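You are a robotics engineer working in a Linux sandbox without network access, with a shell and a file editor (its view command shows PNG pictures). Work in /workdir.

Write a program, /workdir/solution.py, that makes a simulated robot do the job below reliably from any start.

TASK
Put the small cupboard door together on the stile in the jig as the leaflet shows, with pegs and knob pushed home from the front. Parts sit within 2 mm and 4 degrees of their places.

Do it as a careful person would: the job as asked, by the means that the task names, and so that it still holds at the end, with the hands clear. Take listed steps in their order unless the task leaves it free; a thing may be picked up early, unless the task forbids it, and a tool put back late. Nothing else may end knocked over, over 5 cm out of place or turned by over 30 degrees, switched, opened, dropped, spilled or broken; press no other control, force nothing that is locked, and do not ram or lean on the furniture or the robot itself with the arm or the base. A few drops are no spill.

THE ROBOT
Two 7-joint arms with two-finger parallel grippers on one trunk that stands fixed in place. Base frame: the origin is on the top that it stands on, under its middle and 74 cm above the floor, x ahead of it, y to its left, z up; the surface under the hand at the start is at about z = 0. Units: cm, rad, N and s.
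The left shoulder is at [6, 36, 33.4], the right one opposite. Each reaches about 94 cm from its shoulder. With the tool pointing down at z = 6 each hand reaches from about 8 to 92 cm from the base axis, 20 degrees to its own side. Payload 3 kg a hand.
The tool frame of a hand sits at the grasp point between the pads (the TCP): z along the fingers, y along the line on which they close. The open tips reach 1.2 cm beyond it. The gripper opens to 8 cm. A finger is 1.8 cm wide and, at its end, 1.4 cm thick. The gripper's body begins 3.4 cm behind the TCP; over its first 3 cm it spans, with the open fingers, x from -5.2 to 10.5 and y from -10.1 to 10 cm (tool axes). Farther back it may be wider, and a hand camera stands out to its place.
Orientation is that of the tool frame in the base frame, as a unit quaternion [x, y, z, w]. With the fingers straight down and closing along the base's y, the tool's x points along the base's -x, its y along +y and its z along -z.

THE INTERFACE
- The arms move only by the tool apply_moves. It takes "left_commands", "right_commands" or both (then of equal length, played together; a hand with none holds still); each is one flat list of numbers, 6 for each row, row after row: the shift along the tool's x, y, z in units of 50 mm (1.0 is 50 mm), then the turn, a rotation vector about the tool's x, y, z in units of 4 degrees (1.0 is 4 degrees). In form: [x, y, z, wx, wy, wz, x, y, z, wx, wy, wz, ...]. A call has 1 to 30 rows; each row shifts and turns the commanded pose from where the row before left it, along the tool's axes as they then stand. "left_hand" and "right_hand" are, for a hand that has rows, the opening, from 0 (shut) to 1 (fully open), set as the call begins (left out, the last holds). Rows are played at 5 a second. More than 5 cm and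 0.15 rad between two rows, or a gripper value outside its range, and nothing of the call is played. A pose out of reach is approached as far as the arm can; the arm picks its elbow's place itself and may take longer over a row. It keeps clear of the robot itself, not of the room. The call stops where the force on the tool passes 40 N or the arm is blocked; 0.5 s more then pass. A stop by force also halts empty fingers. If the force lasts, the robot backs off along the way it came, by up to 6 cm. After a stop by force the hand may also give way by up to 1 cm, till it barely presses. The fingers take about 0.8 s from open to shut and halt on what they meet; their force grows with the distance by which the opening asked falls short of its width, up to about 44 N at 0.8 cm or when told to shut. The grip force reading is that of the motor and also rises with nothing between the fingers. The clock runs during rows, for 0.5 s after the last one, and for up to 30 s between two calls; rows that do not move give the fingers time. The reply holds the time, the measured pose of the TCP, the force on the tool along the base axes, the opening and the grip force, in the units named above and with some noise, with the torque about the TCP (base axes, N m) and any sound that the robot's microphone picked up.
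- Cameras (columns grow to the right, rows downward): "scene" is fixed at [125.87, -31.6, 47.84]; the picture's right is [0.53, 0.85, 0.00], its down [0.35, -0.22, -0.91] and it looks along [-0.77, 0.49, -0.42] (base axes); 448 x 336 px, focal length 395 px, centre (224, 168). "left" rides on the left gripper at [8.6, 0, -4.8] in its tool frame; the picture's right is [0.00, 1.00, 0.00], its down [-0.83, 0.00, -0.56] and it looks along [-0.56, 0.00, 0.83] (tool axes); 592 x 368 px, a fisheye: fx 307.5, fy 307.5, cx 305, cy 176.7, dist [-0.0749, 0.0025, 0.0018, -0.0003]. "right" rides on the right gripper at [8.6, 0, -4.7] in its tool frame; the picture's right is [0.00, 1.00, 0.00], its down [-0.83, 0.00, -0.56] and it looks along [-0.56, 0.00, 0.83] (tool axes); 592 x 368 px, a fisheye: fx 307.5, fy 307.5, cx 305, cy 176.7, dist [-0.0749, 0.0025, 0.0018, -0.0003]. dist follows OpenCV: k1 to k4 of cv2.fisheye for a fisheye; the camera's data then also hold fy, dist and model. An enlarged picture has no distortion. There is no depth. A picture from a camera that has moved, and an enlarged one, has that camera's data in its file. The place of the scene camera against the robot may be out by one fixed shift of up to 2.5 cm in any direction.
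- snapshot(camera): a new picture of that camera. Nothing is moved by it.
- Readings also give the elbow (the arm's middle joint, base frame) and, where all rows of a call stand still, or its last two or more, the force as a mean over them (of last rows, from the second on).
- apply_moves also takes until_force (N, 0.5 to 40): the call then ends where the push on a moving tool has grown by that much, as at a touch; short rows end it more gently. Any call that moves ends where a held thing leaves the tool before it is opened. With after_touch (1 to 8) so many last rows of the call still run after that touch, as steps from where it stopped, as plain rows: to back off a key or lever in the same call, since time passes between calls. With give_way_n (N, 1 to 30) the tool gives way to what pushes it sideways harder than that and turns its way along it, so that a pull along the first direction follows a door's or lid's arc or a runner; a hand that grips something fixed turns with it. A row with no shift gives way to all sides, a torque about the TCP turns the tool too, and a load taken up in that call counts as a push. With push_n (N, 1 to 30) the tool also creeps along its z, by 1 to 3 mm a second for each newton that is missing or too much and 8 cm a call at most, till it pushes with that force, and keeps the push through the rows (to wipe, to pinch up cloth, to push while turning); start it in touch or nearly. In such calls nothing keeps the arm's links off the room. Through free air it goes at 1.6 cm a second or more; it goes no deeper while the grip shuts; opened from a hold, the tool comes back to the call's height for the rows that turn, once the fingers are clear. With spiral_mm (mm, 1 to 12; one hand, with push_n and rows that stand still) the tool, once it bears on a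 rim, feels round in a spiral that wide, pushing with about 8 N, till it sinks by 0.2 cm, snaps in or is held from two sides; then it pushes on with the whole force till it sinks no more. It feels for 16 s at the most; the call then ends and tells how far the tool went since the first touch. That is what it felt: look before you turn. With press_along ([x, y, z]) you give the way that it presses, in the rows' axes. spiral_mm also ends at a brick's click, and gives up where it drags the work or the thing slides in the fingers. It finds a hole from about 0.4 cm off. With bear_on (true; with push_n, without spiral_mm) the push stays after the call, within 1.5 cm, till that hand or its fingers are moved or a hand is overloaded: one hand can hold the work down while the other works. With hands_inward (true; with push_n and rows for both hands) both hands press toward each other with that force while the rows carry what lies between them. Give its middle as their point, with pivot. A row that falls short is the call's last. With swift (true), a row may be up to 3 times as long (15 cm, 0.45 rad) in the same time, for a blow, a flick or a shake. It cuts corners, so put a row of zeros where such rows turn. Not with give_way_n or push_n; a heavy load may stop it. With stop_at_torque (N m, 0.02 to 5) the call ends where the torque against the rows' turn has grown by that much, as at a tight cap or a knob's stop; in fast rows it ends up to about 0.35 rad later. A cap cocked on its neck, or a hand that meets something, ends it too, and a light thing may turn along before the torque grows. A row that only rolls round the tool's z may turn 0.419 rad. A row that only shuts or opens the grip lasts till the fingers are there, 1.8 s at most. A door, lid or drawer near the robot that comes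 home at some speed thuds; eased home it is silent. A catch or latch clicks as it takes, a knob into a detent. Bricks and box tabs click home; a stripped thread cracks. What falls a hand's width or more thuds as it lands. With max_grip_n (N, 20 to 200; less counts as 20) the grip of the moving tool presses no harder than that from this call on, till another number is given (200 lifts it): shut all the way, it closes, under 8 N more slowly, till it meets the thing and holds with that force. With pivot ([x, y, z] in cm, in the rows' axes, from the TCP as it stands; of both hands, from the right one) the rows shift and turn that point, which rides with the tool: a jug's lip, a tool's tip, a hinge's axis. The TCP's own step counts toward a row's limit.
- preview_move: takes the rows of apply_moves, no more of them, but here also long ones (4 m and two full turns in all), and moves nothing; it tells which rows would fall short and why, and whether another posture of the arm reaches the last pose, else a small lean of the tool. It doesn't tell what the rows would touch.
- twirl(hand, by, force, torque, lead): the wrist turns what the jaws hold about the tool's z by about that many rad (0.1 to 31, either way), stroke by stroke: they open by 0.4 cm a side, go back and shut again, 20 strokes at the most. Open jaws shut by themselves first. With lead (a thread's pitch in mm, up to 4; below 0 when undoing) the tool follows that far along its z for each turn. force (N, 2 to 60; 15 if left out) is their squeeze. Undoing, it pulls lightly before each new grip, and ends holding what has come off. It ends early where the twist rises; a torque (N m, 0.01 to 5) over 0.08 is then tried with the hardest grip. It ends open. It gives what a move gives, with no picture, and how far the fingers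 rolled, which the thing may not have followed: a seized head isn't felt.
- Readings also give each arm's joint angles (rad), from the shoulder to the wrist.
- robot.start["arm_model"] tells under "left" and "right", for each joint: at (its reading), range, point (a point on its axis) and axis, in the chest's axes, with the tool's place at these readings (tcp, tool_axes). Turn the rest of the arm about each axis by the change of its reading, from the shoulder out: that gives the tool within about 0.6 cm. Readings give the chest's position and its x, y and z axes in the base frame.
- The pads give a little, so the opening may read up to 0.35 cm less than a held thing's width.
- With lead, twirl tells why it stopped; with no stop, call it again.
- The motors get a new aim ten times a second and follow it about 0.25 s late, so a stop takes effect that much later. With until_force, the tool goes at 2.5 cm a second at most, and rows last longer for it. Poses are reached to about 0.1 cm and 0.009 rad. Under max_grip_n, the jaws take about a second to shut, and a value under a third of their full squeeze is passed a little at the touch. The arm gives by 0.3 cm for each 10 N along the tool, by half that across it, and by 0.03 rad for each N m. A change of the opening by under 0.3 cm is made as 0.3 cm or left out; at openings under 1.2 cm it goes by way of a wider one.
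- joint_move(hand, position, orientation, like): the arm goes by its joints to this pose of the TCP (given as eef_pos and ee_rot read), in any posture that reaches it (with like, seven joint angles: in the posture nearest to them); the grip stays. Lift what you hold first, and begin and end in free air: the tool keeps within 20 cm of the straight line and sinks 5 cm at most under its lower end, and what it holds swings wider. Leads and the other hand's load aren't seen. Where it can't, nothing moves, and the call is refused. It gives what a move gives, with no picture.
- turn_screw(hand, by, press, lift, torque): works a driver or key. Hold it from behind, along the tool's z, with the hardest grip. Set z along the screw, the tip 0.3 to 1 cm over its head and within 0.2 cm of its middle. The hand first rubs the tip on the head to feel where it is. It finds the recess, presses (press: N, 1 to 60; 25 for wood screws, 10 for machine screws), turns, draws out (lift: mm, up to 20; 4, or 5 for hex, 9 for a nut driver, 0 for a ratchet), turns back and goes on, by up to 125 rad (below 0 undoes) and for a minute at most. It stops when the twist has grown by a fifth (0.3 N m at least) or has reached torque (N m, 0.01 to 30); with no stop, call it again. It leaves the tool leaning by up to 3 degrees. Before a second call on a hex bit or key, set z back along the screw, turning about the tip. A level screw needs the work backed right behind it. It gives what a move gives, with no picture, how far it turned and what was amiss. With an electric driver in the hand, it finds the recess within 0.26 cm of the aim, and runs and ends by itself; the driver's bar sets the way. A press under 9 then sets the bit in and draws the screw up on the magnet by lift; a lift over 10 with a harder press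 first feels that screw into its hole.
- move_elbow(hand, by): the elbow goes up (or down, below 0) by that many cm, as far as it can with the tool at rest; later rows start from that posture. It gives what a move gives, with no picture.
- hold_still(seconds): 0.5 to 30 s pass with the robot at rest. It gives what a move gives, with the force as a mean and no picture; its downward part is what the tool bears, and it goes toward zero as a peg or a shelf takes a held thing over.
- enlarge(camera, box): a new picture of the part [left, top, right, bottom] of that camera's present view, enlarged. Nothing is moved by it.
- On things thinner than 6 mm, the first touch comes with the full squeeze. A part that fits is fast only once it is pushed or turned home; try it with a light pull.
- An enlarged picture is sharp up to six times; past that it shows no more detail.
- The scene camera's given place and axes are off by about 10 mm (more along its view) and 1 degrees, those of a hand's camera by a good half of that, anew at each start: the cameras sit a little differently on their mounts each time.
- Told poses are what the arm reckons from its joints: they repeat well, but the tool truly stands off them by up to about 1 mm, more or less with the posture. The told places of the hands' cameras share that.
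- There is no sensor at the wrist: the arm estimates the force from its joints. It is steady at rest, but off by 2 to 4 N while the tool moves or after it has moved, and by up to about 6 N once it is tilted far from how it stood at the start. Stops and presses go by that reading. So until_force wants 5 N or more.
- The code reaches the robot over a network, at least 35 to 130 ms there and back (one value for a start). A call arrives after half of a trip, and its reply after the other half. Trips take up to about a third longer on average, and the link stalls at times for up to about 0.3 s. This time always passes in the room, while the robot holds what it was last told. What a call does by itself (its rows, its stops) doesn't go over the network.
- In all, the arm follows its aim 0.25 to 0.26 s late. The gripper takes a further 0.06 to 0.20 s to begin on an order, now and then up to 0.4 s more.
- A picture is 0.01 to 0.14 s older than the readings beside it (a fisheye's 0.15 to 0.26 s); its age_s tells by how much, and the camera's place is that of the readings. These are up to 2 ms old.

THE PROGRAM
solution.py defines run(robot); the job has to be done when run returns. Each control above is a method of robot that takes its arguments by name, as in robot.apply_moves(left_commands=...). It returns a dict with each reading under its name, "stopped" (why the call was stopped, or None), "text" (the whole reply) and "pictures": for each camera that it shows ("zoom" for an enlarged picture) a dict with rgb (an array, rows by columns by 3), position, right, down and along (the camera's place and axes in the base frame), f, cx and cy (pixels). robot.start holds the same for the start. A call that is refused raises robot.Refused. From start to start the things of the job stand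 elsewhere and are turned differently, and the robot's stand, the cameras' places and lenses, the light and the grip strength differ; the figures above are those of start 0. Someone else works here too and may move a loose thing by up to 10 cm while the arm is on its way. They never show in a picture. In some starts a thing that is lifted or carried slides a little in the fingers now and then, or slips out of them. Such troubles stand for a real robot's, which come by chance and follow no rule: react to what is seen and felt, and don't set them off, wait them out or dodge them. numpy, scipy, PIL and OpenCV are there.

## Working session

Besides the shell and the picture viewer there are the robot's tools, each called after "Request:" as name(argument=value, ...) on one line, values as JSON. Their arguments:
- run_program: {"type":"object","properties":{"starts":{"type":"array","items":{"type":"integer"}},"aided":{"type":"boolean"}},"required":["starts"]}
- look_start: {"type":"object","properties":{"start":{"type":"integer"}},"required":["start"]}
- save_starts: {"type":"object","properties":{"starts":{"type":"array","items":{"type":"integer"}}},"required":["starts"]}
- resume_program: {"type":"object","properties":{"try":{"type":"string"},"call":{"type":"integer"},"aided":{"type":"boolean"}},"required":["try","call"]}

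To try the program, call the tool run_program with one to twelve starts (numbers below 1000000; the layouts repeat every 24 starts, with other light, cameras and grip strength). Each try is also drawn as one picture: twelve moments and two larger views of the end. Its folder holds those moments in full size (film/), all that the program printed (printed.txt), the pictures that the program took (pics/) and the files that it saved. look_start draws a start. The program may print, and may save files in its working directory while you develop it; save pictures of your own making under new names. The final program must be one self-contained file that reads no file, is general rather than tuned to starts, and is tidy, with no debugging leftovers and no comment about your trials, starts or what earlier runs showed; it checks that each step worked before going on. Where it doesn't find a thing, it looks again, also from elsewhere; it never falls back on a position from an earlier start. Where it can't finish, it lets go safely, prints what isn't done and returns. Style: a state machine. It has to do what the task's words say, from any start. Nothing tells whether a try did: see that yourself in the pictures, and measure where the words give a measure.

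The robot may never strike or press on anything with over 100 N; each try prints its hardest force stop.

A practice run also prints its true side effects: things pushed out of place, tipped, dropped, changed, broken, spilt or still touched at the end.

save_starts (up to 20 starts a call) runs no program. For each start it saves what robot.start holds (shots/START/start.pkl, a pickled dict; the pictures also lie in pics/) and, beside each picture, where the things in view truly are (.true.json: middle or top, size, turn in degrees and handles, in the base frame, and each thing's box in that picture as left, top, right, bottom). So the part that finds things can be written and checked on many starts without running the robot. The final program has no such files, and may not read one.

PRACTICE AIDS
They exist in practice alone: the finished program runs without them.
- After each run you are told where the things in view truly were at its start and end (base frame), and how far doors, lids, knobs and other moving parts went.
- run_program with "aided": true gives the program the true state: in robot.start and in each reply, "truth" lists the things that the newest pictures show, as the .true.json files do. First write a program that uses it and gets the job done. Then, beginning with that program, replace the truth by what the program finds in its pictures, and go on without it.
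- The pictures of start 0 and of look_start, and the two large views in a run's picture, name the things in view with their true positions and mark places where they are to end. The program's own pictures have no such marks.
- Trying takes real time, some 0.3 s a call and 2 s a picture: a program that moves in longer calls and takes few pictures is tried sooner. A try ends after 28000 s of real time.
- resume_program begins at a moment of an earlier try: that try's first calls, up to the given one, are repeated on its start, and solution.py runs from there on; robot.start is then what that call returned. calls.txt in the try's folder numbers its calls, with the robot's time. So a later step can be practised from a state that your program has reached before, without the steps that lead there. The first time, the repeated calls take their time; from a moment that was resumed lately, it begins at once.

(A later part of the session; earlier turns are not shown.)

```bash
cd /workdir; cat src/g_grips.py
```

```text
# ----------------------------------------------------------------------------
# Ways to hold each kind of part, and the choice among them
# ----------------------------------------------------------------------------
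TIP = 1.2      # how far the fingertips reach beyond the tool's origin


class Grips:
    """Tool poses in a part's frame that close on one width, each with a cost.

    Grips that are not sure, being shallow or skewed, only serve to lay a part elsewhere or to hand it over.
    """

    def __init__(self, shape, width, rows, sure=True):
        held = np.array([row[0] @ flip for row in rows for flip in (np.eye(4), turn(Z, math.pi))])
        costs = np.repeat([row[1] for row in rows], 2)
        keep = HAND.gaps(held, shape.boxes) > 0.25
        self.width, self.sure, self.tools, self.costs = width, sure, held[keep], costs[keep]


def pinch(closing, angle, at):
    """The tool at a point, closing along one axis and turned about it from pointing down."""
    return shift(*at) @ turn(closing, angle) @ frame(-Z, closing, (0, 0, 0))


def rail_grips():
    wide, flat, skewed, tenon = [], [], [], []
    for angle in np.arange(0, 360, 15) * DEG:
        side = np.sign(round(math.sin(angle), 3))
        for z, back in itertools.product((-3.8, -2, 0, 2, 3.8), (0, 0.45, 0.7) if side else (0,)):
            cost = 0.5 * back + 0.03 * z * z
            wide.append((pinch(X, angle, (0, -side * back, z)), cost))
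            flat.append((pinch(Y, angle, (side * 1.4 * back, 0, z)), cost))
    for side, roll in itertools.product((-1, 1), np.array([-24, -16, -11, -6, 0, 6, 11, 16, 24]) * DEG):
        for rows, closing, up, top, half, spots, bites in (
                (skewed, X, Y, 1.0, 1.6, (-3.8, -2, 0, 2, 3.8), (0.5, 0.75, 1.1)),
                (skewed, Y, X, 1.6, 1.0, (-3.8, -2, 0, 2, 3.8), (0.6, 1.1)),
                (tenon, X, Y, 0.4, 1.0, (-6.0, 6.0), (0.5, 0.75))):
            for z, bite in itertools.product(spots, bites):
                height = top - bite + TIP * math.cos(roll) - half * math.sin(abs(roll))
                taken = turn(Z, roll) @ frame(-side * up, closing, (0, 0, 0))
                rows.append((moved(taken, side * height * up + z * Z), 0.03 * z * z + 4 * abs(roll) + 2 / bite, 2 * half))
    return [Grips(RAIL, 3.2, wide), Grips(RAIL, 2.0, flat)] + [
        Grips(RAIL, width, [row[:2] for row in skewed + tenon if row[2] == width], sure=False) for width in (2.0, 3.2)]


def overhand(closing, up, spots, tilts, beyond):
    """Grips on either face across up, whose foremost corner reaches so far beyond the part's middle."""
    rows = []
    for side, spot, tilt in grid((-1, 1), spots, np.array(tilts) * DEG):
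        height = TIP * math.cos(tilt) + 0.9 * abs(math.sin(tilt)) - beyond
        taken = turn(closing, tilt) @ frame(-side * up, closing, (0, 0, 0))
        rows.append((moved(taken, side * height * up + spot * np.cross(closing, up)), 2 + abs(tilt) + 0.2 * abs(spot)))
    return rows


def panel_grips():
    def rows(turns, heights):
        return [(turn(Y, a * DEG) @ pinch(Y, angle, (x, 0, z)), abs(angle) + 0.4 * abs(x) + z - heights[0])
                for a, x, z, angle in grid(turns, (-1, 0, 1), heights, np.arange(-30, 31, 10) * DEG)]

    return [Grips(PANEL, 1.3, rows((0, 180), (3, 3.6))), Grips(PANEL, 1.3, rows((90, 270), (2, 2.6)), sure=False),
            Grips(PANEL, 7.9, overhand(X, Y, (-3.5, -2, 2, 3.5), (-30, -15, 0, 15, 30), 0.4), sure=False)]


def stile_grips():
    spots, tilts = (-12, -9, -6, 6, 9, 12), range(-60, 61, 20)
    return [Grips(KNOB_STILE, 2.0, [(pinch(Y, math.pi + a, (x, 0, -0.4)), abs(a) + 0.2 * abs(x))
                                    for x, a in grid((-3, 0, 3), np.arange(-30, 31, 15) * DEG)]),
            Grips(KNOB_STILE, 2.0, overhand(Y, Z, spots, tilts, 0.6), sure=False),
            Grips(KNOB_STILE, 3.2, overhand(Z, Y, spots, tilts, 0.65), sure=False)]


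def edgewise(tilt):
    """The tool leaning toward +y, with the fingers' foremost edge along x through the origin."""
    return pinch(X, tilt, (0, -0.9 * math.cos(tilt) - TIP * math.sin(tilt), TIP * math.cos(tilt) - 0.9 * math.sin(tilt)))


def pin_grips(shape, width, middle):
    """The fingers' foremost edge stays behind the shoulder, a little beyond the axis."""
    costed = [(turn(Y, roll) @ shift(0, middle, -max(0.15, 0.45 - 1.4 * tilt)) @ edgewise(tilt), 0.0)
              for roll, tilt in grid(range(0, 360, 15), (0, 10, 20, 30, 35, 40, 50, 60)) * DEG]
    head = shape.edges[:, 0, 1].min()
    across = [(pinch(X, 0, (0, head + 0.7 + y, TIP - 0.22)), 1 + abs(y)) for y in (-0.75, 0, 0.7)]
    endwise = [(shift(y=SHANK) @ turn(X, droop) @ pinch(Y, 0, (x, (head - SHANK) / 2, TIP - 0.33 + 0.8 * droop)), 2 + abs(x))
               for x, droop in grid((-0.5, 0, 0.5), (0, 0.23))]
    return [Grips(shape, width, costed), Grips(shape, width, across, sure=False),
            Grips(shape, SHANK - head, endwise, sure=False)]


class Part(Body):
    """A loose part of the door."""

    KINDS = {"stile": (KNOB_STILE, stile_grips()), "panel": (PANEL, panel_grips()), "rail": (RAIL, rail_grips()),
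             "knob": (KNOB, pin_grips(KNOB, 2.2, -0.5)), "peg": (PEG, pin_grips(PEG, 1.3, 0.0))}

    def __init__(self, kind, place, base=None):
        shape, self.grips = self.KINDS[kind]
        super().__init__(kind, shape, place, base)
        self.slot, self.rest = None, place     # its slot in the door, and where on the board it was last at rest
        self.grooves = np.zeros(2)            # evidence of a groove on a rail's -x and +x side
        self.moves = 0                        # how often it has been laid elsewhere
        self.failures = []                    # the arms and tool poses with which it could not be taken

    @property
    def is_pin(self):
        return self.kind in ("peg", "knob")

    @property
    def bottom(self):
        """The height of its lowest corner."""
        boxes = self.boxes
        return (boxes.poses[:, 2, 3] - (np.abs(boxes.poses[:, 2, :3]) * boxes.halves).sum(axis=1)).min()

    def mistrust(self, arm, tools):
        """A cost for grips that are like those that failed."""
        return sum((used is arm) * (0.4 + 1.5 * (norm(tools[:, :3, :3] - tool[:3, :3], axis=(1, 2)) < 0.3))
                   for used, tool in self.failures)


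BACK = 7.0     # how far behind a grip the hand starts and ends
LIFT = 6.0     # how far a part is lifted
Hold = collections.namedtuple("Hold", "cost width gap tool sure")
Plan = collections.namedtuple("Plan", "cost arm hold target q_pick q_place")


def room_along(shell, tools, obstacles, *paths):
    """The least clearance of the shell at the poses and on straight paths from them."""
    room = shell.gaps(tools, obstacles)
    for path, share in itertools.product(paths, (0.2, 0.5, 1.0)):
        live = room > -0.4
        poses = tools[live].copy()
        poses[:, :3, 3] += share * np.broadcast_to(path, (len(tools), 3))[live]
        room[live] = np.minimum(room[live], shell.gaps(poses, obstacles))
    return room


def postures_along(rig, arm, tools, paths, obstacles):
    """For each tool pose, the posture at the end of its first path and how awkward it is (inf if out of reach)."""
    q, cost = rig.reachable(arm, tools, Boxes(), obstacles, 0.0, 6)
    cost += 0.05 * norm(q - arm.q, axis=1)
    for path in paths[::-1]:
        goals = tools.copy()
        goals[:, :3, 3] += path
        outer, ok = arm.chain.solve(goals, q, 12)
        ok &= (arm.chain.room(outer) > 0.12) & (outer[:, 3] > 0.55)
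        cost[~(ok & (rig.clearance(arm, outer, Boxes(), obstacles) > 0))] = np.inf
    return outer, cost


def straddling(width):
    """Tool poses, against the grip, by which the fingers get round a part that is nearly as wide as they open.

    One finger comes down beside the part and nudges it along, while the other swings down behind it.
    """
    tip = shift(0, -4, TIP)
    steps = ((-0.5, -0.2), (0.2, -0.2), (0.7, 0)) if width > 7.5 else ((0, 0),)
    return [shift(y=along) @ tip @ turn(X, lean) @ inv(tip) for along, lean in steps]


def holds_for(rig, part, sure):
    """The ways to take the part where it lies; none if another part lies on it."""
    holds, obstacles = [], rig.all_but(part)
    others = boxes_of([b for b in rig.bodies if isinstance(b, Part) and b is not part])
    if room_along(part.shape.boxes, moved(part.pose, 0.5 * Z)[None], others, LIFT * Z)[0] < -0.3:
        return holds
    for grips in part.grips:
        left = np.full(len(grips.costs), grips.sure or not sure)
        for spare, extra in ((2.2, 0), (1.4, 0.3), (0.8, 0.8)):
            gap = min(8.0, grips.width + spare)
            picks = part.pose @ grips.tools[left]
            shell = sum(((HAND.grown(0.25) + fingers(gap)).at(m) for m in straddling(grips.width)[::2]), Boxes())
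            room = room_along(shell, picks, obstacles, -BACK * picks[:, :3, 2], LIFT * Z)
            room[fingers(grips.width + spare).gaps(grips.tools[left], part.shape.boxes) < 0.15] = 0
            for k, free in zip(np.nonzero(left)[0], room):
                if free > 0.12:
                    cost = grips.costs[k] + extra + 1.5 * max(0.4 - free, 0)
                    holds.append(Hold(cost, grips.width, gap, grips.tools[k], grips.sure))
                    left[k] = False
    return holds


def choose(rig, part, targets, arrival, liking=None, sure=True):
    """The best plan that takes the part to one of the target poses, the last stretch being arrival; or None.

    liking gives a further cost from the tool poses and the targets.
    """
    obstacles, held = rig.all_but(part), part.base in rig.arms
    holds = [part.base.hold._replace(tool=inv(part.place))] if held else holds_for(rig, part, sure)
    if not holds or not len(targets):
        return None
    h, t = grid(range(len(holds)), range(len(targets))).astype(int).T
    targets = np.asarray(targets)
    picks = (part.pose @ np.array([hold.tool for hold in holds]))[h]
    places = targets[t] @ np.array([hold.tool for hold in holds])[h]
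    widths, costs = np.array([(hold.width, hold.cost) for hold in holds])[h].T
    costs += liking(places, targets[t]) if liking else 0
    for width in set(widths):
        live = (widths == width) & (places[:, 2, 2] < 0.3) & np.isfinite(costs)
        room = room_along(HAND.grown(0.25) + fingers(width + 0.9), places[live], obstacles,
                          -BACK * places[live, :3, 2], -arrival)
        costs[live] += np.where(room > 0.05, 1.5 * np.maximum(0.4 - room, 0), np.inf)
    order = [k for k in np.argsort(costs) if np.isfinite(costs[k]) and places[k, 2, 2] < 0.3]
    best = None
    for first in range(0, min(len(order), 600), 50):
        batch = order[first:first + 50]
        if best and costs[batch[0]] + 0.8 > best.cost:
            break
        for arm in [part.base] if held else rig.arms:
            q_pick, one = np.tile(arm.q, (len(batch), 1)), 0
            if not held:
                q_pick, one = postures_along(rig, arm, picks[batch], [-BACK * picks[batch, :3, 2], LIFT * Z], obstacles)
                one += part.mistrust(arm, inv(part.pose) @ picks[batch])
            q_place, two = postures_along(rig, arm, places[batch], [-arrival, -BACK * places[batch, :3, 2]], obstacles)
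            total = costs[batch] + one + two + 0.1 * norm(q_pick - q_place, axis=1)
            k = total.argmin()
            if total[k] < (best.cost if best else np.inf):
                best = Plan(total[k], arm, holds[h[batch[k]]], targets[t[batch[k]]], q_pick[k], q_place[k])
    return best


MEETING = (52, 0, 40)


def relay_room(part, given):
    """For each of the part's sure grips, how far it keeps from a hand that holds the part at the given pose."""
    grips, hand = part.grips[0], HAND + fingers(8.0) + fingers(4.0)
    hand = sum((hand.at(given @ shift(z=-share * BACK)) for share in (0, 0.5, 1)), Boxes())
    return room_along(HAND + fingers(grips.width + 2.2), grips.tools, hand, -BACK * grips.tools[:, :3, 2])


def choose_lift(rig, part):
    """A plan, with no target, to lift the part anyhow so that the other hand can take it over; or None."""
    def liking(tools, targets):
        room = np.array([relay_room(part, given).max() for given in inv(targets) @ tools])
        return np.where(room > 0.8, -0.5 * np.minimum(room, 3), np.inf)

    plan = choose(rig, part, [moved(part.pose, LIFT * Z)], -Z, liking, sure=False)
    return plan and plan._replace(target=None)


def choose_relay(rig, giver):
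    """A plan for the other hand to take the held part over in the air, with a sure grip; or None.

    Its target is where the part is held out, and q_place the posture that holds it there.
    """
    part, taker = giver.load, rig.other(giver)
    grips, given, obstacles = part.grips[0], inv(part.place), rig.all_but(part)
    room = relay_room(part, given)
    costs, plans = grips.costs - 0.7 * np.minimum(room, 3.5), []
    poses = shift(*MEETING) @ twist(np.pad(Rotation.random(1500, 2).as_rotvec(), ((0, 0), (3, 0))))
    for k in [k for k in np.argsort(costs) if room[k] > 0.8][:6]:
        gives, takes = poses @ given, poses @ grips.tools[k]
        ease = np.minimum(*(tools[:, :3, 2] @ unit([0.4, -np.sign(arm.chain.points[0, 1]), -0.6])
                            for arm, tools in ((giver, gives), (taker, takes))))
        best = np.argsort(-ease)[:40]
        q_give, one = postures_along(rig, giver, gives[best], [-BACK * gives[best, :3, 2]], obstacles)
        q_give, _ = giver.chain.solve(gives[best], q_give)
        q_take, two = postures_along(rig, taker, takes[best], [-BACK * takes[best, :3, 2]], obstacles)
        for n in np.argsort(one + two)[:8]:
            if (np.isfinite(one[n] + two[n]) and rig.clearance(giver, q_give[n], rig.shell(giver), obstacles)[0] > 2
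                    and rig.clearance(taker, q_take[n], HAND, giver.limbs(q_give[n]))[0] > 2):
                hold = Hold(0, grips.width, grips.width + 2.2, grips.tools[k], True)
                plans.append(Plan(costs[k] + one[n] + two[n], taker, hold, poses[best[n]], q_take[n], q_give[n]))
    return min(plans, key=lambda plan: plan.cost, default=None)


def free_spots(rig, board, rail):
    """Poses of a rail lying flat on the board with room for a leaning hand, the roomiest and nearest first."""
    obstacles = rig.all_but(rail)
    obstacles = obstacles.only(obstacles.poses[:, 2, 3] + obstacles.halves[:, 2] > DECK + 0.5)
    places = grid(np.arange(-33, 22, 1.5), np.arange(-14, 15, 2), np.arange(0, 180, 15) * DEG)
    spots = board.pose @ on_table(places) @ shift(z=DECK + 1) @ turn(X, 90 * DEG)
    spots = spots[(RAIL.boxes.gaps(spots, obstacles) > 1.2) & (norm(spots[:, :3, 3] - rail.middle, axis=1) > 3)]
    ends = np.stack([carry(inv(board.pose), (spots @ shift(z=z))[:, :3, 3]) for z in (-3, 3)])
    spots = spots[(np.abs(ends[..., :2]) < [34, 15.5]).all(axis=(0, 2))]
    room = np.zeros(len(spots))
    for grip in (pinch(X, -60 * DEG, (0, 0.7, 0)), pinch(X, -120 * DEG, (0, 0.7, 0)) @ turn(Z, math.pi)):
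        room += np.clip((HAND + fingers(5.4)).gaps(spots @ grip, obstacles), -0.2, 1.0)
    order = np.argsort(0.02 * norm(spots[:, :3, 3] - rail.middle, axis=1) - room)
    chosen = []
    for spot in spots[order[room[order] > 0.3]]:
        if len(chosen) < 8 and all(norm(spot[:3, 3] - c[:3, 3]) > 5 or abs(spot[:3, 2] @ c[:3, 2]) < 0.8 for c in chosen):
            chosen.append(spot)
    return chosen


Slide = collections.namedtuple("Slide", "cost arm tool target q")
PRESS_GAP = 3.6


def choose_slide(rig, board, part):
    """A plan to press on a lying part with both fingertips and slide it to where it can be taken; or None."""
    obstacles, start, boxes = rig.all_but(part), part.pose, part.shape.boxes
    halves = (np.abs(boxes.poses[:, :3, 3]) + boxes.halves).max(axis=0)
    level, length = np.abs(start[2, :3]).argmax(), halves.argmax()
    if abs(start[2, level]) < 0.98 or level == length or part.bottom > DECK + 0.6:
        return None
    half, up, lengthwise = halves[level], np.sign(start[2, level]) * np.eye(3)[level], np.eye(3)[length]
    walls = obstacles.only(obstacles.poses[:, 2, 3] + obstacles.halves[:, 2] > start[2, 3] - half + 0.5)
    moves = grid(np.arange(-30, 31, 2), np.arange(-8, 9), np.arange(-60, 61, 15) * DEG)
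    moves = moves[norm(moves * [1, 1, 5], axis=1) > 1.9]
    moves[:, :2] = moves[:, :2] @ board.pose[:2, :2].T

    def along(moves, share):
        return shift(*part.middle) @ on_table(share * moves) @ shift(*-part.middle) @ start

    def borne(poses):
        spots = [(poses @ shift(*s * lengthwise))[:, :3, 3] for s in (-2.5, 2.5)]
        ground = [35, 17] if start[2, 3] - half > DECK / 2 else [50, 34]
        return np.minimum(ground - np.abs(carry(inv(board.pose), spots)[..., :2]), 1.5).min(axis=(0, 2))

    shares = np.linspace(1, 0.1, 10)
    free, firm = boxes.gaps(start[None], walls)[0], borne(start[None])[0]
    for share in shares:
        poses = along(moves, share)
        moves = moves[(boxes.gaps(poses, walls) > min(0.6, free - 0.1 + 0.7 * share))
                      & (borne(poses) > min(1.0, firm - 0.1))]
    across = np.cross(up, lengthwise)
    grips = [frame(-up, side * across, (1.45 - half) * up + spot * halves[length] * lengthwise)
             for side in (-1, 1) for spot in (-0.5, 0, 0.5)]
    hand = HAND + fingers(2 * halves @ np.abs(across) + 2.2)
    room = np.sum([np.clip(hand.gaps(along(moves, 1) @ grip, walls), 0, 0.6) for grip in grips], axis=0)
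    costs = 0.1 * norm(moves[:, :2], axis=1) + 2 * np.abs(moves[:, 2]) - room
    order = [k for k in np.argsort(costs) if room[k] > 1.1][:80]
    moves, costs, plans = moves[order], costs[order], []
    for side, lean, arm in itertools.product((-1, 1), (0, -0.25, 0.25, -0.5, 0.5), rig.arms):
        tool = frame(-up, side * lengthwise, half * up) @ turn(Y, lean) @ shift(-0.9 * np.sign(lean), 0, -TIP)
        shell = HAND + fingers(PRESS_GAP)
        if not len(moves) or room_along(shell, (start @ tool)[None], obstacles, -BACK * (start @ tool)[:3, 2])[0] < 0.5:
            continue
        q, cost = postures_along(rig, arm, (start @ tool)[None], [-BACK * (start @ tool)[:3, 2]], obstacles)
        total, now = costs + cost[0] + 2 * abs(lean), np.repeat(q, len(moves), axis=0)
        for share in shares[::-1]:
            live = np.isfinite(total)
            if live.any():
                now[live], ok = arm.chain.solve(along(moves[live], share) @ tool, now[live], 10)
                ok &= (arm.chain.room(now[live]) > 0.12) & (rig.clearance(arm, now[live], shell, obstacles) > 0.5)
                total[live] += np.where(ok, 0, np.inf)
        k = total.argmin()
        if np.isfinite(total[k]):
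            plans.append(Slide(total[k], arm, tool, along(moves[k:k + 1], 1)[0], q[0]))
    return min(plans, key=lambda plan: plan.cost, default=None)
```

```bash
cd /workdir; cat src/h_door.py src/i_bench.py
```

```text
# ----------------------------------------------------------------------------
# The door: its places in the leaflet's order, and the sorting of the rails
# ----------------------------------------------------------------------------
HALF_TURNS = [np.eye(4)] + [turn(axis, math.pi) for axis in (X, Y, Z)]
ROLLS = [turn(Y, a * DEG) for a in range(-90, 91, 15)]


def rolled(m, up):
    """The pose turned about its y till its z is nearest to up."""
    return frame(m[:3, 1], up, m[:3, 3]) @ frame(Y, Z, (0, 0, 0))


# For each kind of part: its way in, how far it goes in, how far its leading end is ahead of its origin,
# the half size of a picture of that end, and a step aside from which its own hand's camera sees its place.
Fitting = collections.namedtuple("Fitting", "inward depth lead window aside")
FITTINGS = {"rail": Fitting(-Z, 2.4, 6.9, (4.5, 2, 3.5), (0, 0, 1)),
            "panel": Fitting(-Z, 11.95, 5.05, (6.5, 2, 4), (0, -2, 0)),
            "stile": Fitting(-Z, 2.4, 1.6, (13, 2, 4), (0, -5, 0)),
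            "peg": Fitting(Y, SHANK, SHANK, (2.5, 3, 2.5), (0, -1, 2.5)),
            "knob": Fitting(Y, SHANK, SHANK, (2.5, 3.5, 2.5), (0, -1, 3))}


class Slot:
    """The place of one part in the hinge stile's frame.

    The part may sit there in any of the turns, and goes into the parts in the host slots.
    """

    def __init__(self, name, kind, hinge, place, turns, hosts=()):
        self.name, self.kind, self.hinge, self.place, self.turns, self.hosts = name, kind, hinge, place, turns, hosts
        self.inward, self.depth, self.lead, self.window, self.aside = FITTINGS[kind]
        self.is_pin = turns is ROLLS
        self.corners = np.outer({"stile": JOINTS[::2], "panel": both(3.5)}.get(kind, [0]), X)
        self.viewing = 26 if kind == "stile" else 13 if self.is_pin else 18
        self.pinched = self.is_pin and bool(hosts)     # nothing backs the door up there
        self.pushes = ([(7, 0.1)] if self.pinched else [(10, 0.4), (20, 0.4)] if self.is_pin
                       else [(20, -0.8), (30, -1.2)])     # after entering: a force, and how much is to be left
        self.part, self.plan, self.done, self.presses = None, None, False, 0

    @property
    def way(self):
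        return self.hinge.pose[:3, :3] @ self.inward

    @property
    def mouth(self):
        """Where the part's leading end begins to go in."""
        return self.pose[:3, 3] + (self.lead - self.depth) * self.way

    @property
    def pose(self):
        """The place, shifted and swung to suit the hosts as they now stand at its mouth."""
        hosts, mouth = [h for h in self.hosts if h.part], self.place[:3, 3] + (self.lead - self.depth) * self.inward
        if not hosts:
            return self.hinge.pose @ self.place
        spots = [mouth if self.is_pin else np.append(h.place[0, 3], mouth[1:]) for h in hosts]
        offs = np.array([carry(h.part.place @ inv(h.nearest(h.part.place)), s) - s for h, s in zip(hosts, spots)])
        along = np.array(spots)[:, 0] - mouth[0]
        swing = along @ offs[:, 1] / (along @ along + 10)
        offs[:, 1] -= swing * along
        middle = (offs.min(axis=0) + offs.max(axis=0)) / 2
        return self.hinge.pose @ shift(*mouth + middle) @ turn(Z, swing) @ shift(*-mouth) @ self.place

    def nearest(self, m, place=None):
        """The place in the one of its turns that is nearest to m."""
        place = self.place if place is None else place
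        if self.is_pin:
            return rolled(place, m[:3, 2])
        return min((place @ t for t in self.turns), key=lambda p: apart(p, m)[1])


def door_steps(hinge):
    middle = Slot("middle rail", "rail", hinge, shift(0, 0, 6.1), HALF_TURNS)
    ends = [Slot("end rail", "rail", hinge, shift(x, 0, 6.1) @ turn(Z, math.pi * (x > 0)), HALF_TURNS[:2])
            for x in JOINTS[::2]]
    panels = [Slot("panel", "panel", hinge, shift(x / 2, 0, 6.1), HALF_TURNS, (middle, end))
              for x, end in zip(JOINTS[::2], ends)]
    stile = Slot("knob stile", "stile", hinge, shift(0, 0, 12.2) @ turn(X, math.pi), HALF_TURNS[:1], [middle] + ends)
    pegs = [Slot("peg", "peg", hinge, shift(x, -1, z), ROLLS, hosts)
            for z, hosts in ((HOLE, ()), (12.2 - HOLE, (stile,))) for x in JOINTS[::2]]
    knob = Slot("knob", "knob", hinge, shift(0, -1, 12.2 - HOLE), ROLLS, (stile,))
    return [[middle], ends, panels, [stile], pegs, [knob]]


GROOVE_SPOTS = grid(np.linspace(-0.85, 0.85, 18), np.linspace(-3.8, 3.8, 20))


def side_points(rail, side):
    """Points across and along one of the rail's narrow sides: (across, along, 3)."""
    return carry(rail.pose, np.insert(GROOVE_SPOTS, 0, 1.65 * side, axis=1)).reshape(18, 20, 3)


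def side_in_sight(rail, side, eye, screens):
    """Along the side, where the eye sees the whole of its breadth, and how squarely."""
    points = side_points(rail, side)
    seen = ~screens.hide(eye, points.reshape(-1, 3)).reshape(18, 20).any(axis=0)
    sight = inv(rail.pose)[:3, :3] @ unit(eye - points.mean(axis=(0, 1)))
    return seen, side * sight[0]


def groove_evidence(view, rail, side, screens):
    """How much the view speaks for (up to 1) or against (down to -1) a groove: steps up and down across the side."""
    seen, square = side_in_sight(rail, side, view.eye, screens + view.robot_boxes)
    pixels, inside = view.project(side_points(rail, side))
    seen &= inside.all(axis=0)
    if seen.sum() < 6 or square < 0.35 or norm(pixels[0, 10] - pixels[-1, 10]) < 22:
        return 0.0
    profiles = np.log(view.pick(view.light, pixels[2:-2, seen]) + 8)
    steps = np.median(profiles[2:] - profiles[:-2], axis=1)
    step = max(min(steps.max(), -steps.min()), 0.01)
    log("groove", side, round(float(step), 2), round(square, 2), seen.sum())  # DBG
    return float(np.clip(math.log(step / 0.11) / 0.6, -1, 1))


def sort_rails(rails):
    """The likeliest middle rail with the grooved side of each of the others, and the lead of that reading."""
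    readings = []
    for middle in rails:
        ends = [r for r in rails if r is not middle]
        for sides in itertools.product((0, 1), repeat=len(ends)):
            readings.append((middle.grooves.sum() + sum(r.grooves[s] for r, s in zip(ends, sides)),
                             middle, dict(zip(ends, sides))))
    readings.sort(key=lambda reading: -reading[0])
    return readings[0][1], readings[0][2], readings[0][0] - readings[1][0]


# ----------------------------------------------------------------------------
# The bench: what the pictures have shown of the things on the table
# ----------------------------------------------------------------------------
# Pairs of an eye and what it looks at, in the board frame.
SURVEY = {"right": [((-25, 2, 42), (-22, 2, 2)), ((-44, 8, 33), (-22, -2, 2)), ((-16, 26, 44), (-14, 8, 2)),
                    ((-8, 8, 44), (-2, 28, 12))],
          "left": [((2, -6, 42), (-12, 0, 2)), ((-22, -32, 30), (-22, -8, 3)), ((-2, 14, 40), (-14, 8, 2)),
                   ((16, -28, 32), (12, -4, 3))]}

# How far a fit may move each kind of thing: three shifts and three turns.
HAND_MOUNT = [0.6, 0.6, 1.0, 0.012, 0.012, 0.012]
SCENE_MOUNT = [1.5, 1.5, 2.5, 0.02, 0.02, 0.02]
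FREE = [1, 1, 1, 0.03, 0.03, 0.03]
STEADY = [0.04, 0.04, 0.04, 0.001, 0.001, 0.001]
SWAY = [0.05, 0.05, 0.05, 0.001, 0.001, 0.001]
NEARBY = [0.15, 0.15, 0.15, 0.004, 0.004, 0.004]
ON_BOARD = [0.05, 0.05, 0.02, 0.003, 0.003, 0.003]
IN_JOINT = [0.03, 0.03, 0.02, 0.012, 0.012, 0.012]
LOOSE = [0.3, 0.3, 0.2, 0.04, 0.04, 0.06]
IN_HAND = [0.3, 0.05, 0.3, 0.01, 0.06, 0.01]
ASKEW = [0.3, 0.3, 0.3, 0.1, 0.1, 0.1]


class Lost:
    """A part that has to be looked for, near a point or anywhere."""

    def __init__(self, kind, near):
        self.kind, self.near = kind, near


def directions(headings, heights):
    return np.array([[math.cos(a) * math.cos(e), math.sin(a) * math.cos(e), math.sin(e)]
                     for a, e in grid(headings, heights) * DEG])


def around(body, margin=1.0):
    """The corners of a box round the body."""
    ends = body.shape.edges[:, :2].reshape(-1, 3)
    return carry(body.pose, grid(*np.transpose([ends.min(axis=0) - margin, ends.max(axis=0) + margin])))


class Bench:
    """The board, the door and the loose parts, and the ways to look at them.

    The board is fitted anew wherever a hand works, which takes up that arm's own error there;
    home is its pose from the survey, kept up with the scene camera.
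    """

    def __init__(self, rig):
        self.rig, self.rng = rig, rig.rng
        self.board, self.home = Body("board", BOARD, np.eye(4)), None
        self.hinge, self.hinge_home = Body("hinge stile", HINGE_STILE, HINGE_AT, self.board), HINGE_AT
        self.leaflet = Body("leaflet", LEAFLET, np.eye(4))
        self.steps = door_steps(self.hinge)
        self.slots = [slot for step in self.steps for slot in step]
        self.bodies = rig.bodies = [self.board, self.hinge]
        self.bodies += [Part(kind, place, self.board) for kind, places in RACKS.items() for place in places]
        self.lost = [Lost("rail", None) for _ in JOINTS]
        self.views, self.found = [], False
        self.watched, self.clearness = None, 0     # the scene camera's own error, and how well it shows the board

    def loose(self, *kinds):
        return [b for b in self.bodies if isinstance(b, Part) and b.base is self.board and b.kind in (kinds or Part.KINDS)]

    def others(self, body):
        return boxes_of([b for b in self.bodies if b is not body])

    def reset(self):
        """Put board and door back at home."""
        self.board.pose, self.hinge.place = self.home, self.hinge_home
        for slot in self.slots:
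            if slot.done:
                slot.part.place = slot.nearest(slot.part.place)

    def track(self):
        """Follow the board, which may creep on the table, with the scene camera. Tells whether it is still found."""
        self.reset()
        view = self.rig.picture(None, carry(self.home, grid((-36, 30), (-18, 18), (0, 8))))
        slack = {self.board: [0.5, 0.5, 0.001, 0.0001, 0.0001, 0.02], self.hinge: None}
        share, _ = fit([view], slack, self.bodies, reach=(0.8, 0.4, 0.2, 0.1))[self.board]
        if self.watched is None:
            self.watched, self.clearness = inv(self.home) @ self.board.pose, share
        now = self.board.pose @ inv(self.watched)
        log("track", round(share, 2), round(self.clearness, 2), untwist(inv(self.home) @ now)[[0, 1, 5]])  # DBG
        if share < self.clearness - 0.18:
            self.found = False
        elif share > 0.55 and np.dot(apart(self.home, now), (1, 20)) > 0.1:
            self.home = now
        self.reset()
        return self.found

    def lose(self, part, near):
        if part.slot:
            part.slot.part, part.slot.done = None, False
        self.bodies.remove(part)
        self.lost.append(Lost(part.kind, near))

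    # -- the whole table -----------------------------------------------------
    def tour(self, stations, span):
        """Pictures from the stations, taken from above all that may stand on the table, and of the span."""
        rig, views = self.rig, []
        rig.unseen = Boxes.span((-45, 38), both(24), (0, 16)).at(self.board.pose)
        if self.leaflet not in self.bodies:
            rig.unseen += Boxes.span(both(35), (17, 55), (0, 27)).at(self.board.pose)
        for arm in rig.arms:
            if arm.middle[2] < 30:
                rig.park(arm)
        for arm in rig.arms[::-1]:
            own = []
            for eye, target in stations[arm.name]:
                offsets = np.vstack([np.zeros(3), 6 * np.eye(3), -6 * np.eye(3)[:2], 8 * self.rng.normal(size=(3, 3))])
                q, cost = rig.viewpoint(arm, carry(self.board.pose, target), carry(self.board.pose, eye + offsets),
                                        0.15 * norm(offsets, axis=1), own)
                if np.isfinite(cost):
                    rig.travel(arm, q)
                    own.append(rig.picture(arm, carry(arm.pose @ CAMERA_MOUNT, grid((-7.2, 7.2), (-7.8, 5.5), [10]))))
            rig.park(arm)
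            views += own
        rig.unseen = Boxes()
        return views + [rig.picture(None, carry(self.board.pose, points)) for points in span]

    def mounts(self, views, sway):
        """The slack of the views and of their lenses."""
        return {**{view.lens: SCENE_MOUNT if view.lens is self.rig.scene_lens else HAND_MOUNT for view in views},
                **dict.fromkeys(views, sway)}

    def aim_scene_lens(self, views, marks):
        """Fit the scene camera to the marks from several starts. Gives the share of their edges that match."""
        lens, trials = self.rig.scene_lens, []
        starts = [twist((0, 0, 0, *step, 0)) for step in sorted(0.015 * grid(range(-3, 4), range(-3, 4)), key=norm)]
        for lens.fix, rough in [(lens.fix, ()), (starts[0], (2, 1))] + [(start, (1,)) for start in starts]:
            shares = fit(views, {**dict.fromkeys(marks), **self.mounts(views, None)}, rough=rough,
                         reach=(0.8, 0.5, 0.3, 0.2, 0.1), count=150)
            trials.append((overall(shares.values()), lens.fix))
            if trials[-1][0] > 0.78:
                break
        share, lens.fix = max(trials, key=lambda trial: trial[0])
        log("scene", [round(t[0], 2) for t in trials])  # DBG
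        return share

    def survey(self):
        """Find the board, how the cameras sit, the leaflet and the lost parts. Tells whether the board was found."""
        rig = self.rig
        if self.home is None:
            cameras = {"left": rig.left, "right": rig.right, "scene": None}
            self.board.pose, _ = find_board([rig.view_of(p, cameras[name]) for name, p in rig.cameras.items()], self.rng)
        views = self.views = self.tour(SURVEY, [grid((-42, end), (-22, 24), (0, 10)) for end in (36, 2)])
        self.board.pose, _ = find_board(views, self.rng, self.board.pose)
        marks = [self.hinge] + self.loose("stile", "panel") + [s.part for s in self.slots if s.part and not s.is_pin]
        slack = {self.board: [3, 3, 0.05, 0.001, 0.001, 0.1], **dict.fromkeys(marks)}
        near, far = views[:-2], views[-2:]
        fit(near, {**slack, **self.mounts(near, None)}, rough=(3, 2, 1.2), reach=(), count=200)
        fit(near, {**slack, **self.mounts(near, FREE)}, rough=(1.5, 1, 0.6), reach=(0.8, 0.5, 0.3, 0.2), count=200)
        clear = self.aim_scene_lens(far, [self.board] + marks)
        slack.update(dict.fromkeys(marks, ON_BOARD))
        shares = fit(views, {**slack, **self.mounts(views, STEADY)}, reach=(0.15, 0.1), count=200)
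        log([untwist(l.fix) for l in (rig.left.lens, rig.right.lens, rig.scene_lens)], [round(norm(v.sway[:3, 3]), 2) for v in views])  # DBG
        log("board", shares)  # DBG
        self.home, self.hinge_home, self.watched = self.board.pose, self.hinge.place, None
        self.leaflet.pose, _ = find_leaflet(views, self.board, self.rng)
        if self.leaflet not in self.bodies:
            self.bodies.append(self.leaflet)
< truncated lines 290-297 >
...ye(4)
        return self.found

    def calibrate(self):
        """Refine the cameras' mounts, the board and the parts with all pictures since the survey."""
        slack = {self.board: [0.3, 0.3, 0.05, 0.001, 0.001, 0.01], self.hinge: ON_BOARD}
        slack.update(dict.fromkeys(self.loose("rail", "stile", "panel"), [0.2, 0.2, 0.2, 0.03, 0.03, 0.03]))
        fit(self.views, {**slack, **self.mounts(self.views, STEADY)}, self.bodies, reach=(0.4, 0.2, 0.1, 0.06), count=150)
        self.home, self.hinge_home, self.views, self.watched = self.board.pose, self.hinge.place, [], None

    def identify(self, views):
        """Give up the loose parts that the views don't show in their places, and find the lost ones."""
        for part in self.loose():
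            before = part.place
            share, count = fit(views, {part: LOOSE}, self.bodies, reach=(0.5, 0.25, 0.12), count=100)[part]
            if count > 30 and share < 0.5:
                log("missing", part.kind, round(share, 2), count)  # DBG
                self.lose(part, carry(self.board.pose, before[:3, 3]))
            elif count < 100 or part.kind != "rail":
                part.place = before
        for lost in sorted(self.lost, key=lambda lost: list(Part.KINDS).index(lost.kind)):
            region = (self.board.middle, 60) if lost.near is None else (lost.near, 20)
            found = find_part(lost.kind, Part.KINDS[lost.kind][0], views, self.board, self.bodies, self.rng, *region)
            if found is not None:
                part = Part(lost.kind, inv(self.board.pose) @ found, self.board)
                part.place = rolled(part.place, Z) if part.is_pin else part.place
                self.bodies.append(part)
                self.lost.remove(lost)
                log("found", lost.kind, untwist(self.bodies[-1].place))  # DBG

    def search(self, near):
        """Look for the lost parts from all round a point."""
        spot = np.append(carry(inv(self.board.pose), near)[:2], 2.0)
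        turned = self.rng.uniform(0, 60)
        ring = [spot + 32 * way for way in directions(turned + np.arange(0, 360, 72), [58])] + [spot + 32 * Z]
        ring.sort(key=lambda eye: carry(self.board.pose, eye)[1])
        stations = {"right": [(eye, spot) for eye in ring[:3]], "left": [(eye, spot) for eye in ring[3:]]}
        views = self.tour(stations, [spot + CORNERS * [16, 16, 6]])
        fit(views, {self.board: None, self.hinge: None, **dict.fromkeys(views, NEARBY)}, self.bodies, reach=(0.3, 0.15))
        keep(views[:3], self.bodies, "search")  # DBG
        self.identify(views)

    # -- one thing from near by ----------------------------------------------
    def visit(self, arms, target, eyes, costs, move, count):
        """Move the camera that does it most easily to one of the eyes, which come best first. Gives its arm, or None.

        So many of the first eyes are tried, and some of the others. An eye with no way to it rules out its like.
        """
        for _ in range(3):
            some = [*range(len(eyes))[:count], *range(len(eyes))[count::1 + len(eyes) // (4 * count)]]
            choices = [(*self.rig.viewpoint(arm, target, eyes[some], costs[some]), arm) for arm in arms if some]
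            q, cost, arm = min(choices, key=lambda choice: choice[1], default=(None, np.inf, None))
            if not np.isfinite(cost):
                break
            with contextlib.suppress(NoWay):
                move(arm, q)
                return arm
            log("no way to an eye")  # DBG
            others = norm(eyes - (arm.chain.forward(q)[0] @ CAMERA_MOUNT)[:3, 3], axis=1) > 10
            eyes, costs = eyes[others], costs[others]
        return None

    def look_at(self, target, eyes, costs):
        """Bring either hand's camera to one of the eyes. Gives its arm, or None."""
        order = np.argsort(costs)
        return self.visit(self.rig.arms, target, eyes[order], costs[order], self.rig.bring, 6)

    def look(self, arm, points, helper=None):
        """Enlarged pictures of the points by the arm's camera, the scene camera and the helper's camera."""
        others = [None, helper] if helper else [None]
        return [self.rig.picture(arm, points)] + [self.rig.picture(a, points).ride(self.board, self.home) for a in others]

    def post_helper(self, arm, slot, tools):
        """Bring the other hand's camera to see the slot from another side, clear of the arm at these poses.

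        Gives that hand, or None.
        """
        rig, helper, target = self.rig, self.rig.other(arm), slot.mouth - 0.8 * slot.way
        postures, _ = arm.chain.solve(np.array(tools), [arm.q] * len(tools), 12)
        swept = [(HAND + fingers(arm.gap + 0.9)).at(tool) + arm.limbs(q) for tool, q in zip(tools, postures)]
        screens = self.others(arm.load) + swept[0]
        marks = np.vstack([slot.mouth + slot.corners @ self.hinge.pose[:3, :3].T - back * slot.way for back in (0.3, 0.9, 1.6)])
        sights = unit(target - np.array([(tools[0] @ CAMERA_MOUNT)[:3, 3], rig.cameras["scene"]["position"]]))
        ways = directions(range(0, 360, 15), (5, 12, 22, 35, 50))
        eyes = np.vstack([target + far * ways for far in (*(slot.viewing * np.array([1.1, 1.5, 1.9])), 37, 44)])
        ways = unit(eyes - target)
        hidden = np.array([screens.hide(eye, marks).mean() for eye in eyes])
        costs = (3 * (ways @ slot.way) ** 2 + (ways @ sights.T) ** 2 @ [2, 1] + 4 * hidden
                 + 0.06 * norm(eyes - target, axis=1) + self.rng.uniform(0, 0.4, len(eyes)))
        order = [k for k in np.argsort(costs) if hidden[k] < 0.4 and screens.distances(eyes[k:k + 1]).min() > 5]
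        rig.unseen = sum(swept, Boxes()).grown(1.0)
        posted = self.visit([helper], target, eyes[order], costs[order], rig.travel, 10)
        rig.unseen = Boxes()
        log("helper", carry(inv(self.hinge.pose), (helper.pose @ CAMERA_MOUNT)[:3, 3]) - carry(inv(self.hinge.pose), target)) if posted else log("no helper", len(order))  # DBG
        return posted

    def read_side(self, rail, side):
        """Look for a groove in one of a rail's narrow sides. Tells whether the rail is still there."""
        screens, scored = self.others(rail), []
        for eye in np.vstack([rail.middle + far * directions(range(0, 360, 20), (22, 33, 44, 55, 75)) for far in (22, 34)]):
            if side * (eye - rail.middle) @ rail.pose[:3, 0] > 0.4 * norm(eye - rail.middle):
                seen, square = side_in_sight(rail, side, eye, screens)
                if seen.sum() >= 8:
                    scored.append((3 * (1 - square) + 1.5 * (1 - seen.mean()) + 0.02 * norm(eye - rail.middle), eye))
        arm = self.look_at(rail.middle, np.array([s[1] for s in scored]), np.array([s[0] for s in scored]))
        if arm is None:
            return True
        view = self.rig.picture(arm, around(rail))
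        there = seek([view], rail, shift(*rail.middle), [1.2, 1.2, 0.2, 0.03, 0.03, 0.15], LOOSE, self.bodies, self.rng) > 0.6
        keep([view], self.bodies, "side")  # DBG
        if there:
            rail.grooves[int(side > 0)] += groove_evidence(view, rail, side, screens)
            self.views += [view] if self.views else []
        return there

    def fit_door(self, views, focus, reach, extra=None):
        """Fit board and door, and the extra bodies with their slack, as they stand round the focus."""
        slack = {self.board: (focus, NEARBY), self.hinge: ON_BOARD, **{view: SWAY for view in views if view.base}}
        for slot in self.slots:
            if slot.done and not slot.is_pin:
                slot.part.place = slot.nearest(slot.part.place)
                slack[slot.part] = (self.hinge.pose @ shift(slot.place[0, 3]), IN_JOINT)
        return fit(views, {**slack, **(extra or {})}, self.bodies, reach=reach)

    def locate(self, view, focus, door):
        """Fit the board to one hand camera's view, from several starts across it."""
        trials = []
        for step in sorted(0.22 * grid((0, -1, 1), (0, -1, 1)), key=norm):
            self.board.pose = moved(self.home, view.pose[:3, :2] @ step)
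            shares = fit([view], {self.board: (focus, NEARBY), **dict.fromkeys(door)}, self.bodies,
                         reach=(0.2, 0.1, 0.06), count=120)
            drift = norm(carry(self.board.pose @ inv(self.home), focus[:3, 3]) - focus[:3, 3])
            trials.append((overall(shares.values()) - 0.2 * drift, self.board.pose))
            if trials[-1][0] > 0.85:
                break
        self.board.pose = max(trials, key=lambda trial: trial[0])[1]
        self.note = f"{trials[0][0]:.2f}>{max(t[0] for t in trials):.2f} {carry(inv(self.home) @ self.board.pose @ inv(self.home), focus[:3, 3]) - carry(inv(self.home), focus[:3, 3])}"  # DBG

    def align(self, views, focus):
        """Fit board and door afresh, and tie the other cameras' views to them. Gives the share that matches."""
        self.reset()
        door = [self.hinge] + [slot.part for slot in self.slots if slot.done and not slot.is_pin]
        fit(views[1:2], {self.board: None, **dict.fromkeys(door), views[1]: NEARBY}, self.bodies,
            reach=(0.3, 0.15, 0.1), count=150)
        note = ""  # DBG
        for view in views[2:]:
            self.locate(view.ride(None, None), focus, door)
            view.ride(self.board, self.board.pose)
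            note = "helper " + self.note  # DBG
        self.locate(views[0], focus, door)
        share = overall(self.fit_door(views, focus, (0.16, 0.08)).values())
        log("  align", round(share, 2), self.note, note)  # DBG
        return share

    def refit(self, part, arm, far=1.2, angle=0.15):
        """Look at a loose part and fit it anew, so far from where it was. Tells whether it is there."""
        views, before = self.look(arm, around(part, far + 1)), part.place
        self.align(views, shift(*part.middle))
        share = seek(views, part, shift(*part.middle), [far, far, 0.2, 0.03, 0.03, angle], LOOSE, self.bodies, self.rng)
        if share > 0.5:
            share = self.fit_door(views, shift(*part.middle), (0.15, 0.1, 0.06), {part: LOOSE})[part][0]
        keep(views, self.bodies, "refit")  # DBG
        if share < 0.6:
            part.place = before
        return share >= 0.6

    def measure(self, arm, views, focus, earlier=()):
        """Fit the held part and the door together; earlier views count for the part unless it has slid since.

        Gives the shares of the part's and the door's edges that match.
        """
        part, slack = arm.load, IN_HAND if arm.hold.sure else ASKEW
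        for view, before in zip(views[1:], earlier[1:]):
            view.home, view.sway = before.home, before.sway
        if not earlier:
            self.align(views, focus)
        if not earlier or fit(views, {part: None}, self.bodies, reach=(0.1,))[part][0] < 0.65:
            for view in earlier:
                view.stale = part
            seek(views, part, arm.pose, np.array(slack) * [4, 2, 4, 4, 6, 1], slack, self.bodies, self.rng)
        shares = self.fit_door([*views, *earlier], focus, (0.16, 0.08, 0.05), {part: (arm.pose, slack)})
        held, _ = shares.pop(part)
        log("measure", part.kind, round(held, 2), "door", round(overall(shares.values()), 2), "hand", untwist(part.place @ arm.hold.tool), len(earlier))  # DBG
        keep(views, self.bodies, "measure")  # DBG
        return held, overall(shares.values())

    def see_held(self, arm, cameras):
        """Fit the part that the arm holds in the air to pictures by these cameras. Tells whether it shows."""
        part = arm.load
        views = [self.rig.picture(camera, around(part, 2.0)) for camera in cameras]
        share = seek(views, part, arm.pose, [1.2, 0.2, 1.0, 0.1, 0.4, 0.1], ASKEW, self.bodies, self.rng)
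        keep(views, self.bodies, "held")  # DBG
        return share > 0.5

    def standing_out(self, slot, views):
        """How far the slot's part stands out of its place; None where the views don't show it there."""
        part, done, trials = slot.part, slot.done, []
        slot.done = False
        if self.align(views, slot.pose) < 0.45:
            raise Trouble("the door does not show clearly")
        place, way = slot.nearest(part.pose, slot.pose), slot.way
        for out in (0, 0.25, 0.5, 0.8, 1.1, 1.5, 1.9, 2.3):
            part.pose, droop = moved(place, -out * way), slot.is_pin * min(out, 1.0)
            slack = (frame(way, X + Y + Z, slot.mouth), [0.03, 0.03, 0.2, 0.01 + 0.06 * droop, 0.01 + 0.06 * droop, 0.01])
            share, count = fit(views, {part: slack}, self.bodies, reach=(0.2 + 0.2 * droop, 0.12, 0.06), count=200)[part]
            trials.append((share * min(1, count / 30), part.place))
        share, part.place = max(trials, key=lambda trial: trial[0])
        slot.done = done
        out = max((place[:3, 3] - carry(part.pose, p) + place[:3, :3] @ p) @ way for p in slot.corners)
        log("out", slot.name, round(out, 3), [round(t[0], 2) for t in trials])  # DBG
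        keep(views, self.bodies, "verify")  # DBG
        return out if share > 0.5 else None

    def inspect(self, slot):
        """How far the slot's part stands out, seen from near by across its way in."""
        part, place = slot.part, slot.pose
        target = place[:3, 3] - (0.6 if slot.is_pin else 0) * slot.way
        ways = directions(range(180, 361, 15), (5, 20, 35, 50, 65, 80)) @ self.hinge.pose[:3, :3].T
        slant = np.abs(ways @ slot.way) if slot.is_pin else 1 - ways @ -self.hinge.pose[:3, 1]
        good = (slant > 0.15) & (slant < 0.6) if slot.is_pin else slant < 0.3
        eyes = np.vstack([target + far * slot.viewing * ways[good] for far in (1, 1.4)])
        costs = np.tile(3 * slant[good], 2) + 0.04 * norm(eyes - target, axis=1)
        free = [not self.others(part).grown(-0.1).hide(eye, target[None] - 0.7 * self.hinge.pose[:3, 1])[0] for eye in eyes]
        arm = self.look_at(target, eyes[free], costs[free])
        if arm is None:
            raise Trouble(f"no camera gets a view of the {slot.name}")
        return self.standing_out(slot, self.look(arm, around(part, 2.0)))

    def review(self):
        """The slots whose parts do not show in their places in a picture of the whole door."""
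        middle = self.hinge.pose @ shift(z=6.1)
        ways = directions(range(240, 301, 15), (35, 45, 55)) @ self.hinge.pose[:3, :3].T
        arm = self.look_at(middle[:3, 3], middle[:3, 3] + 28 * ways, 2 * np.abs(ways @ middle[:3, 0]))
        if arm is None:
            raise Trouble("no camera gets a view of the door")
        views = self.look(arm, carry(middle, CORNERS * [14, 4, 9]))
        self.align(views, middle)
        shares = fit(views[:1], {slot.part: IN_JOINT for slot in self.slots}, self.bodies, reach=(0.12, 0.08))
        log("review", shares)  # DBG
        keep(views, self.bodies, "review")  # DBG
        return [slot for slot in self.slots if shares[slot.part][0] < 0.5 and shares[slot.part][1] > 20]
```

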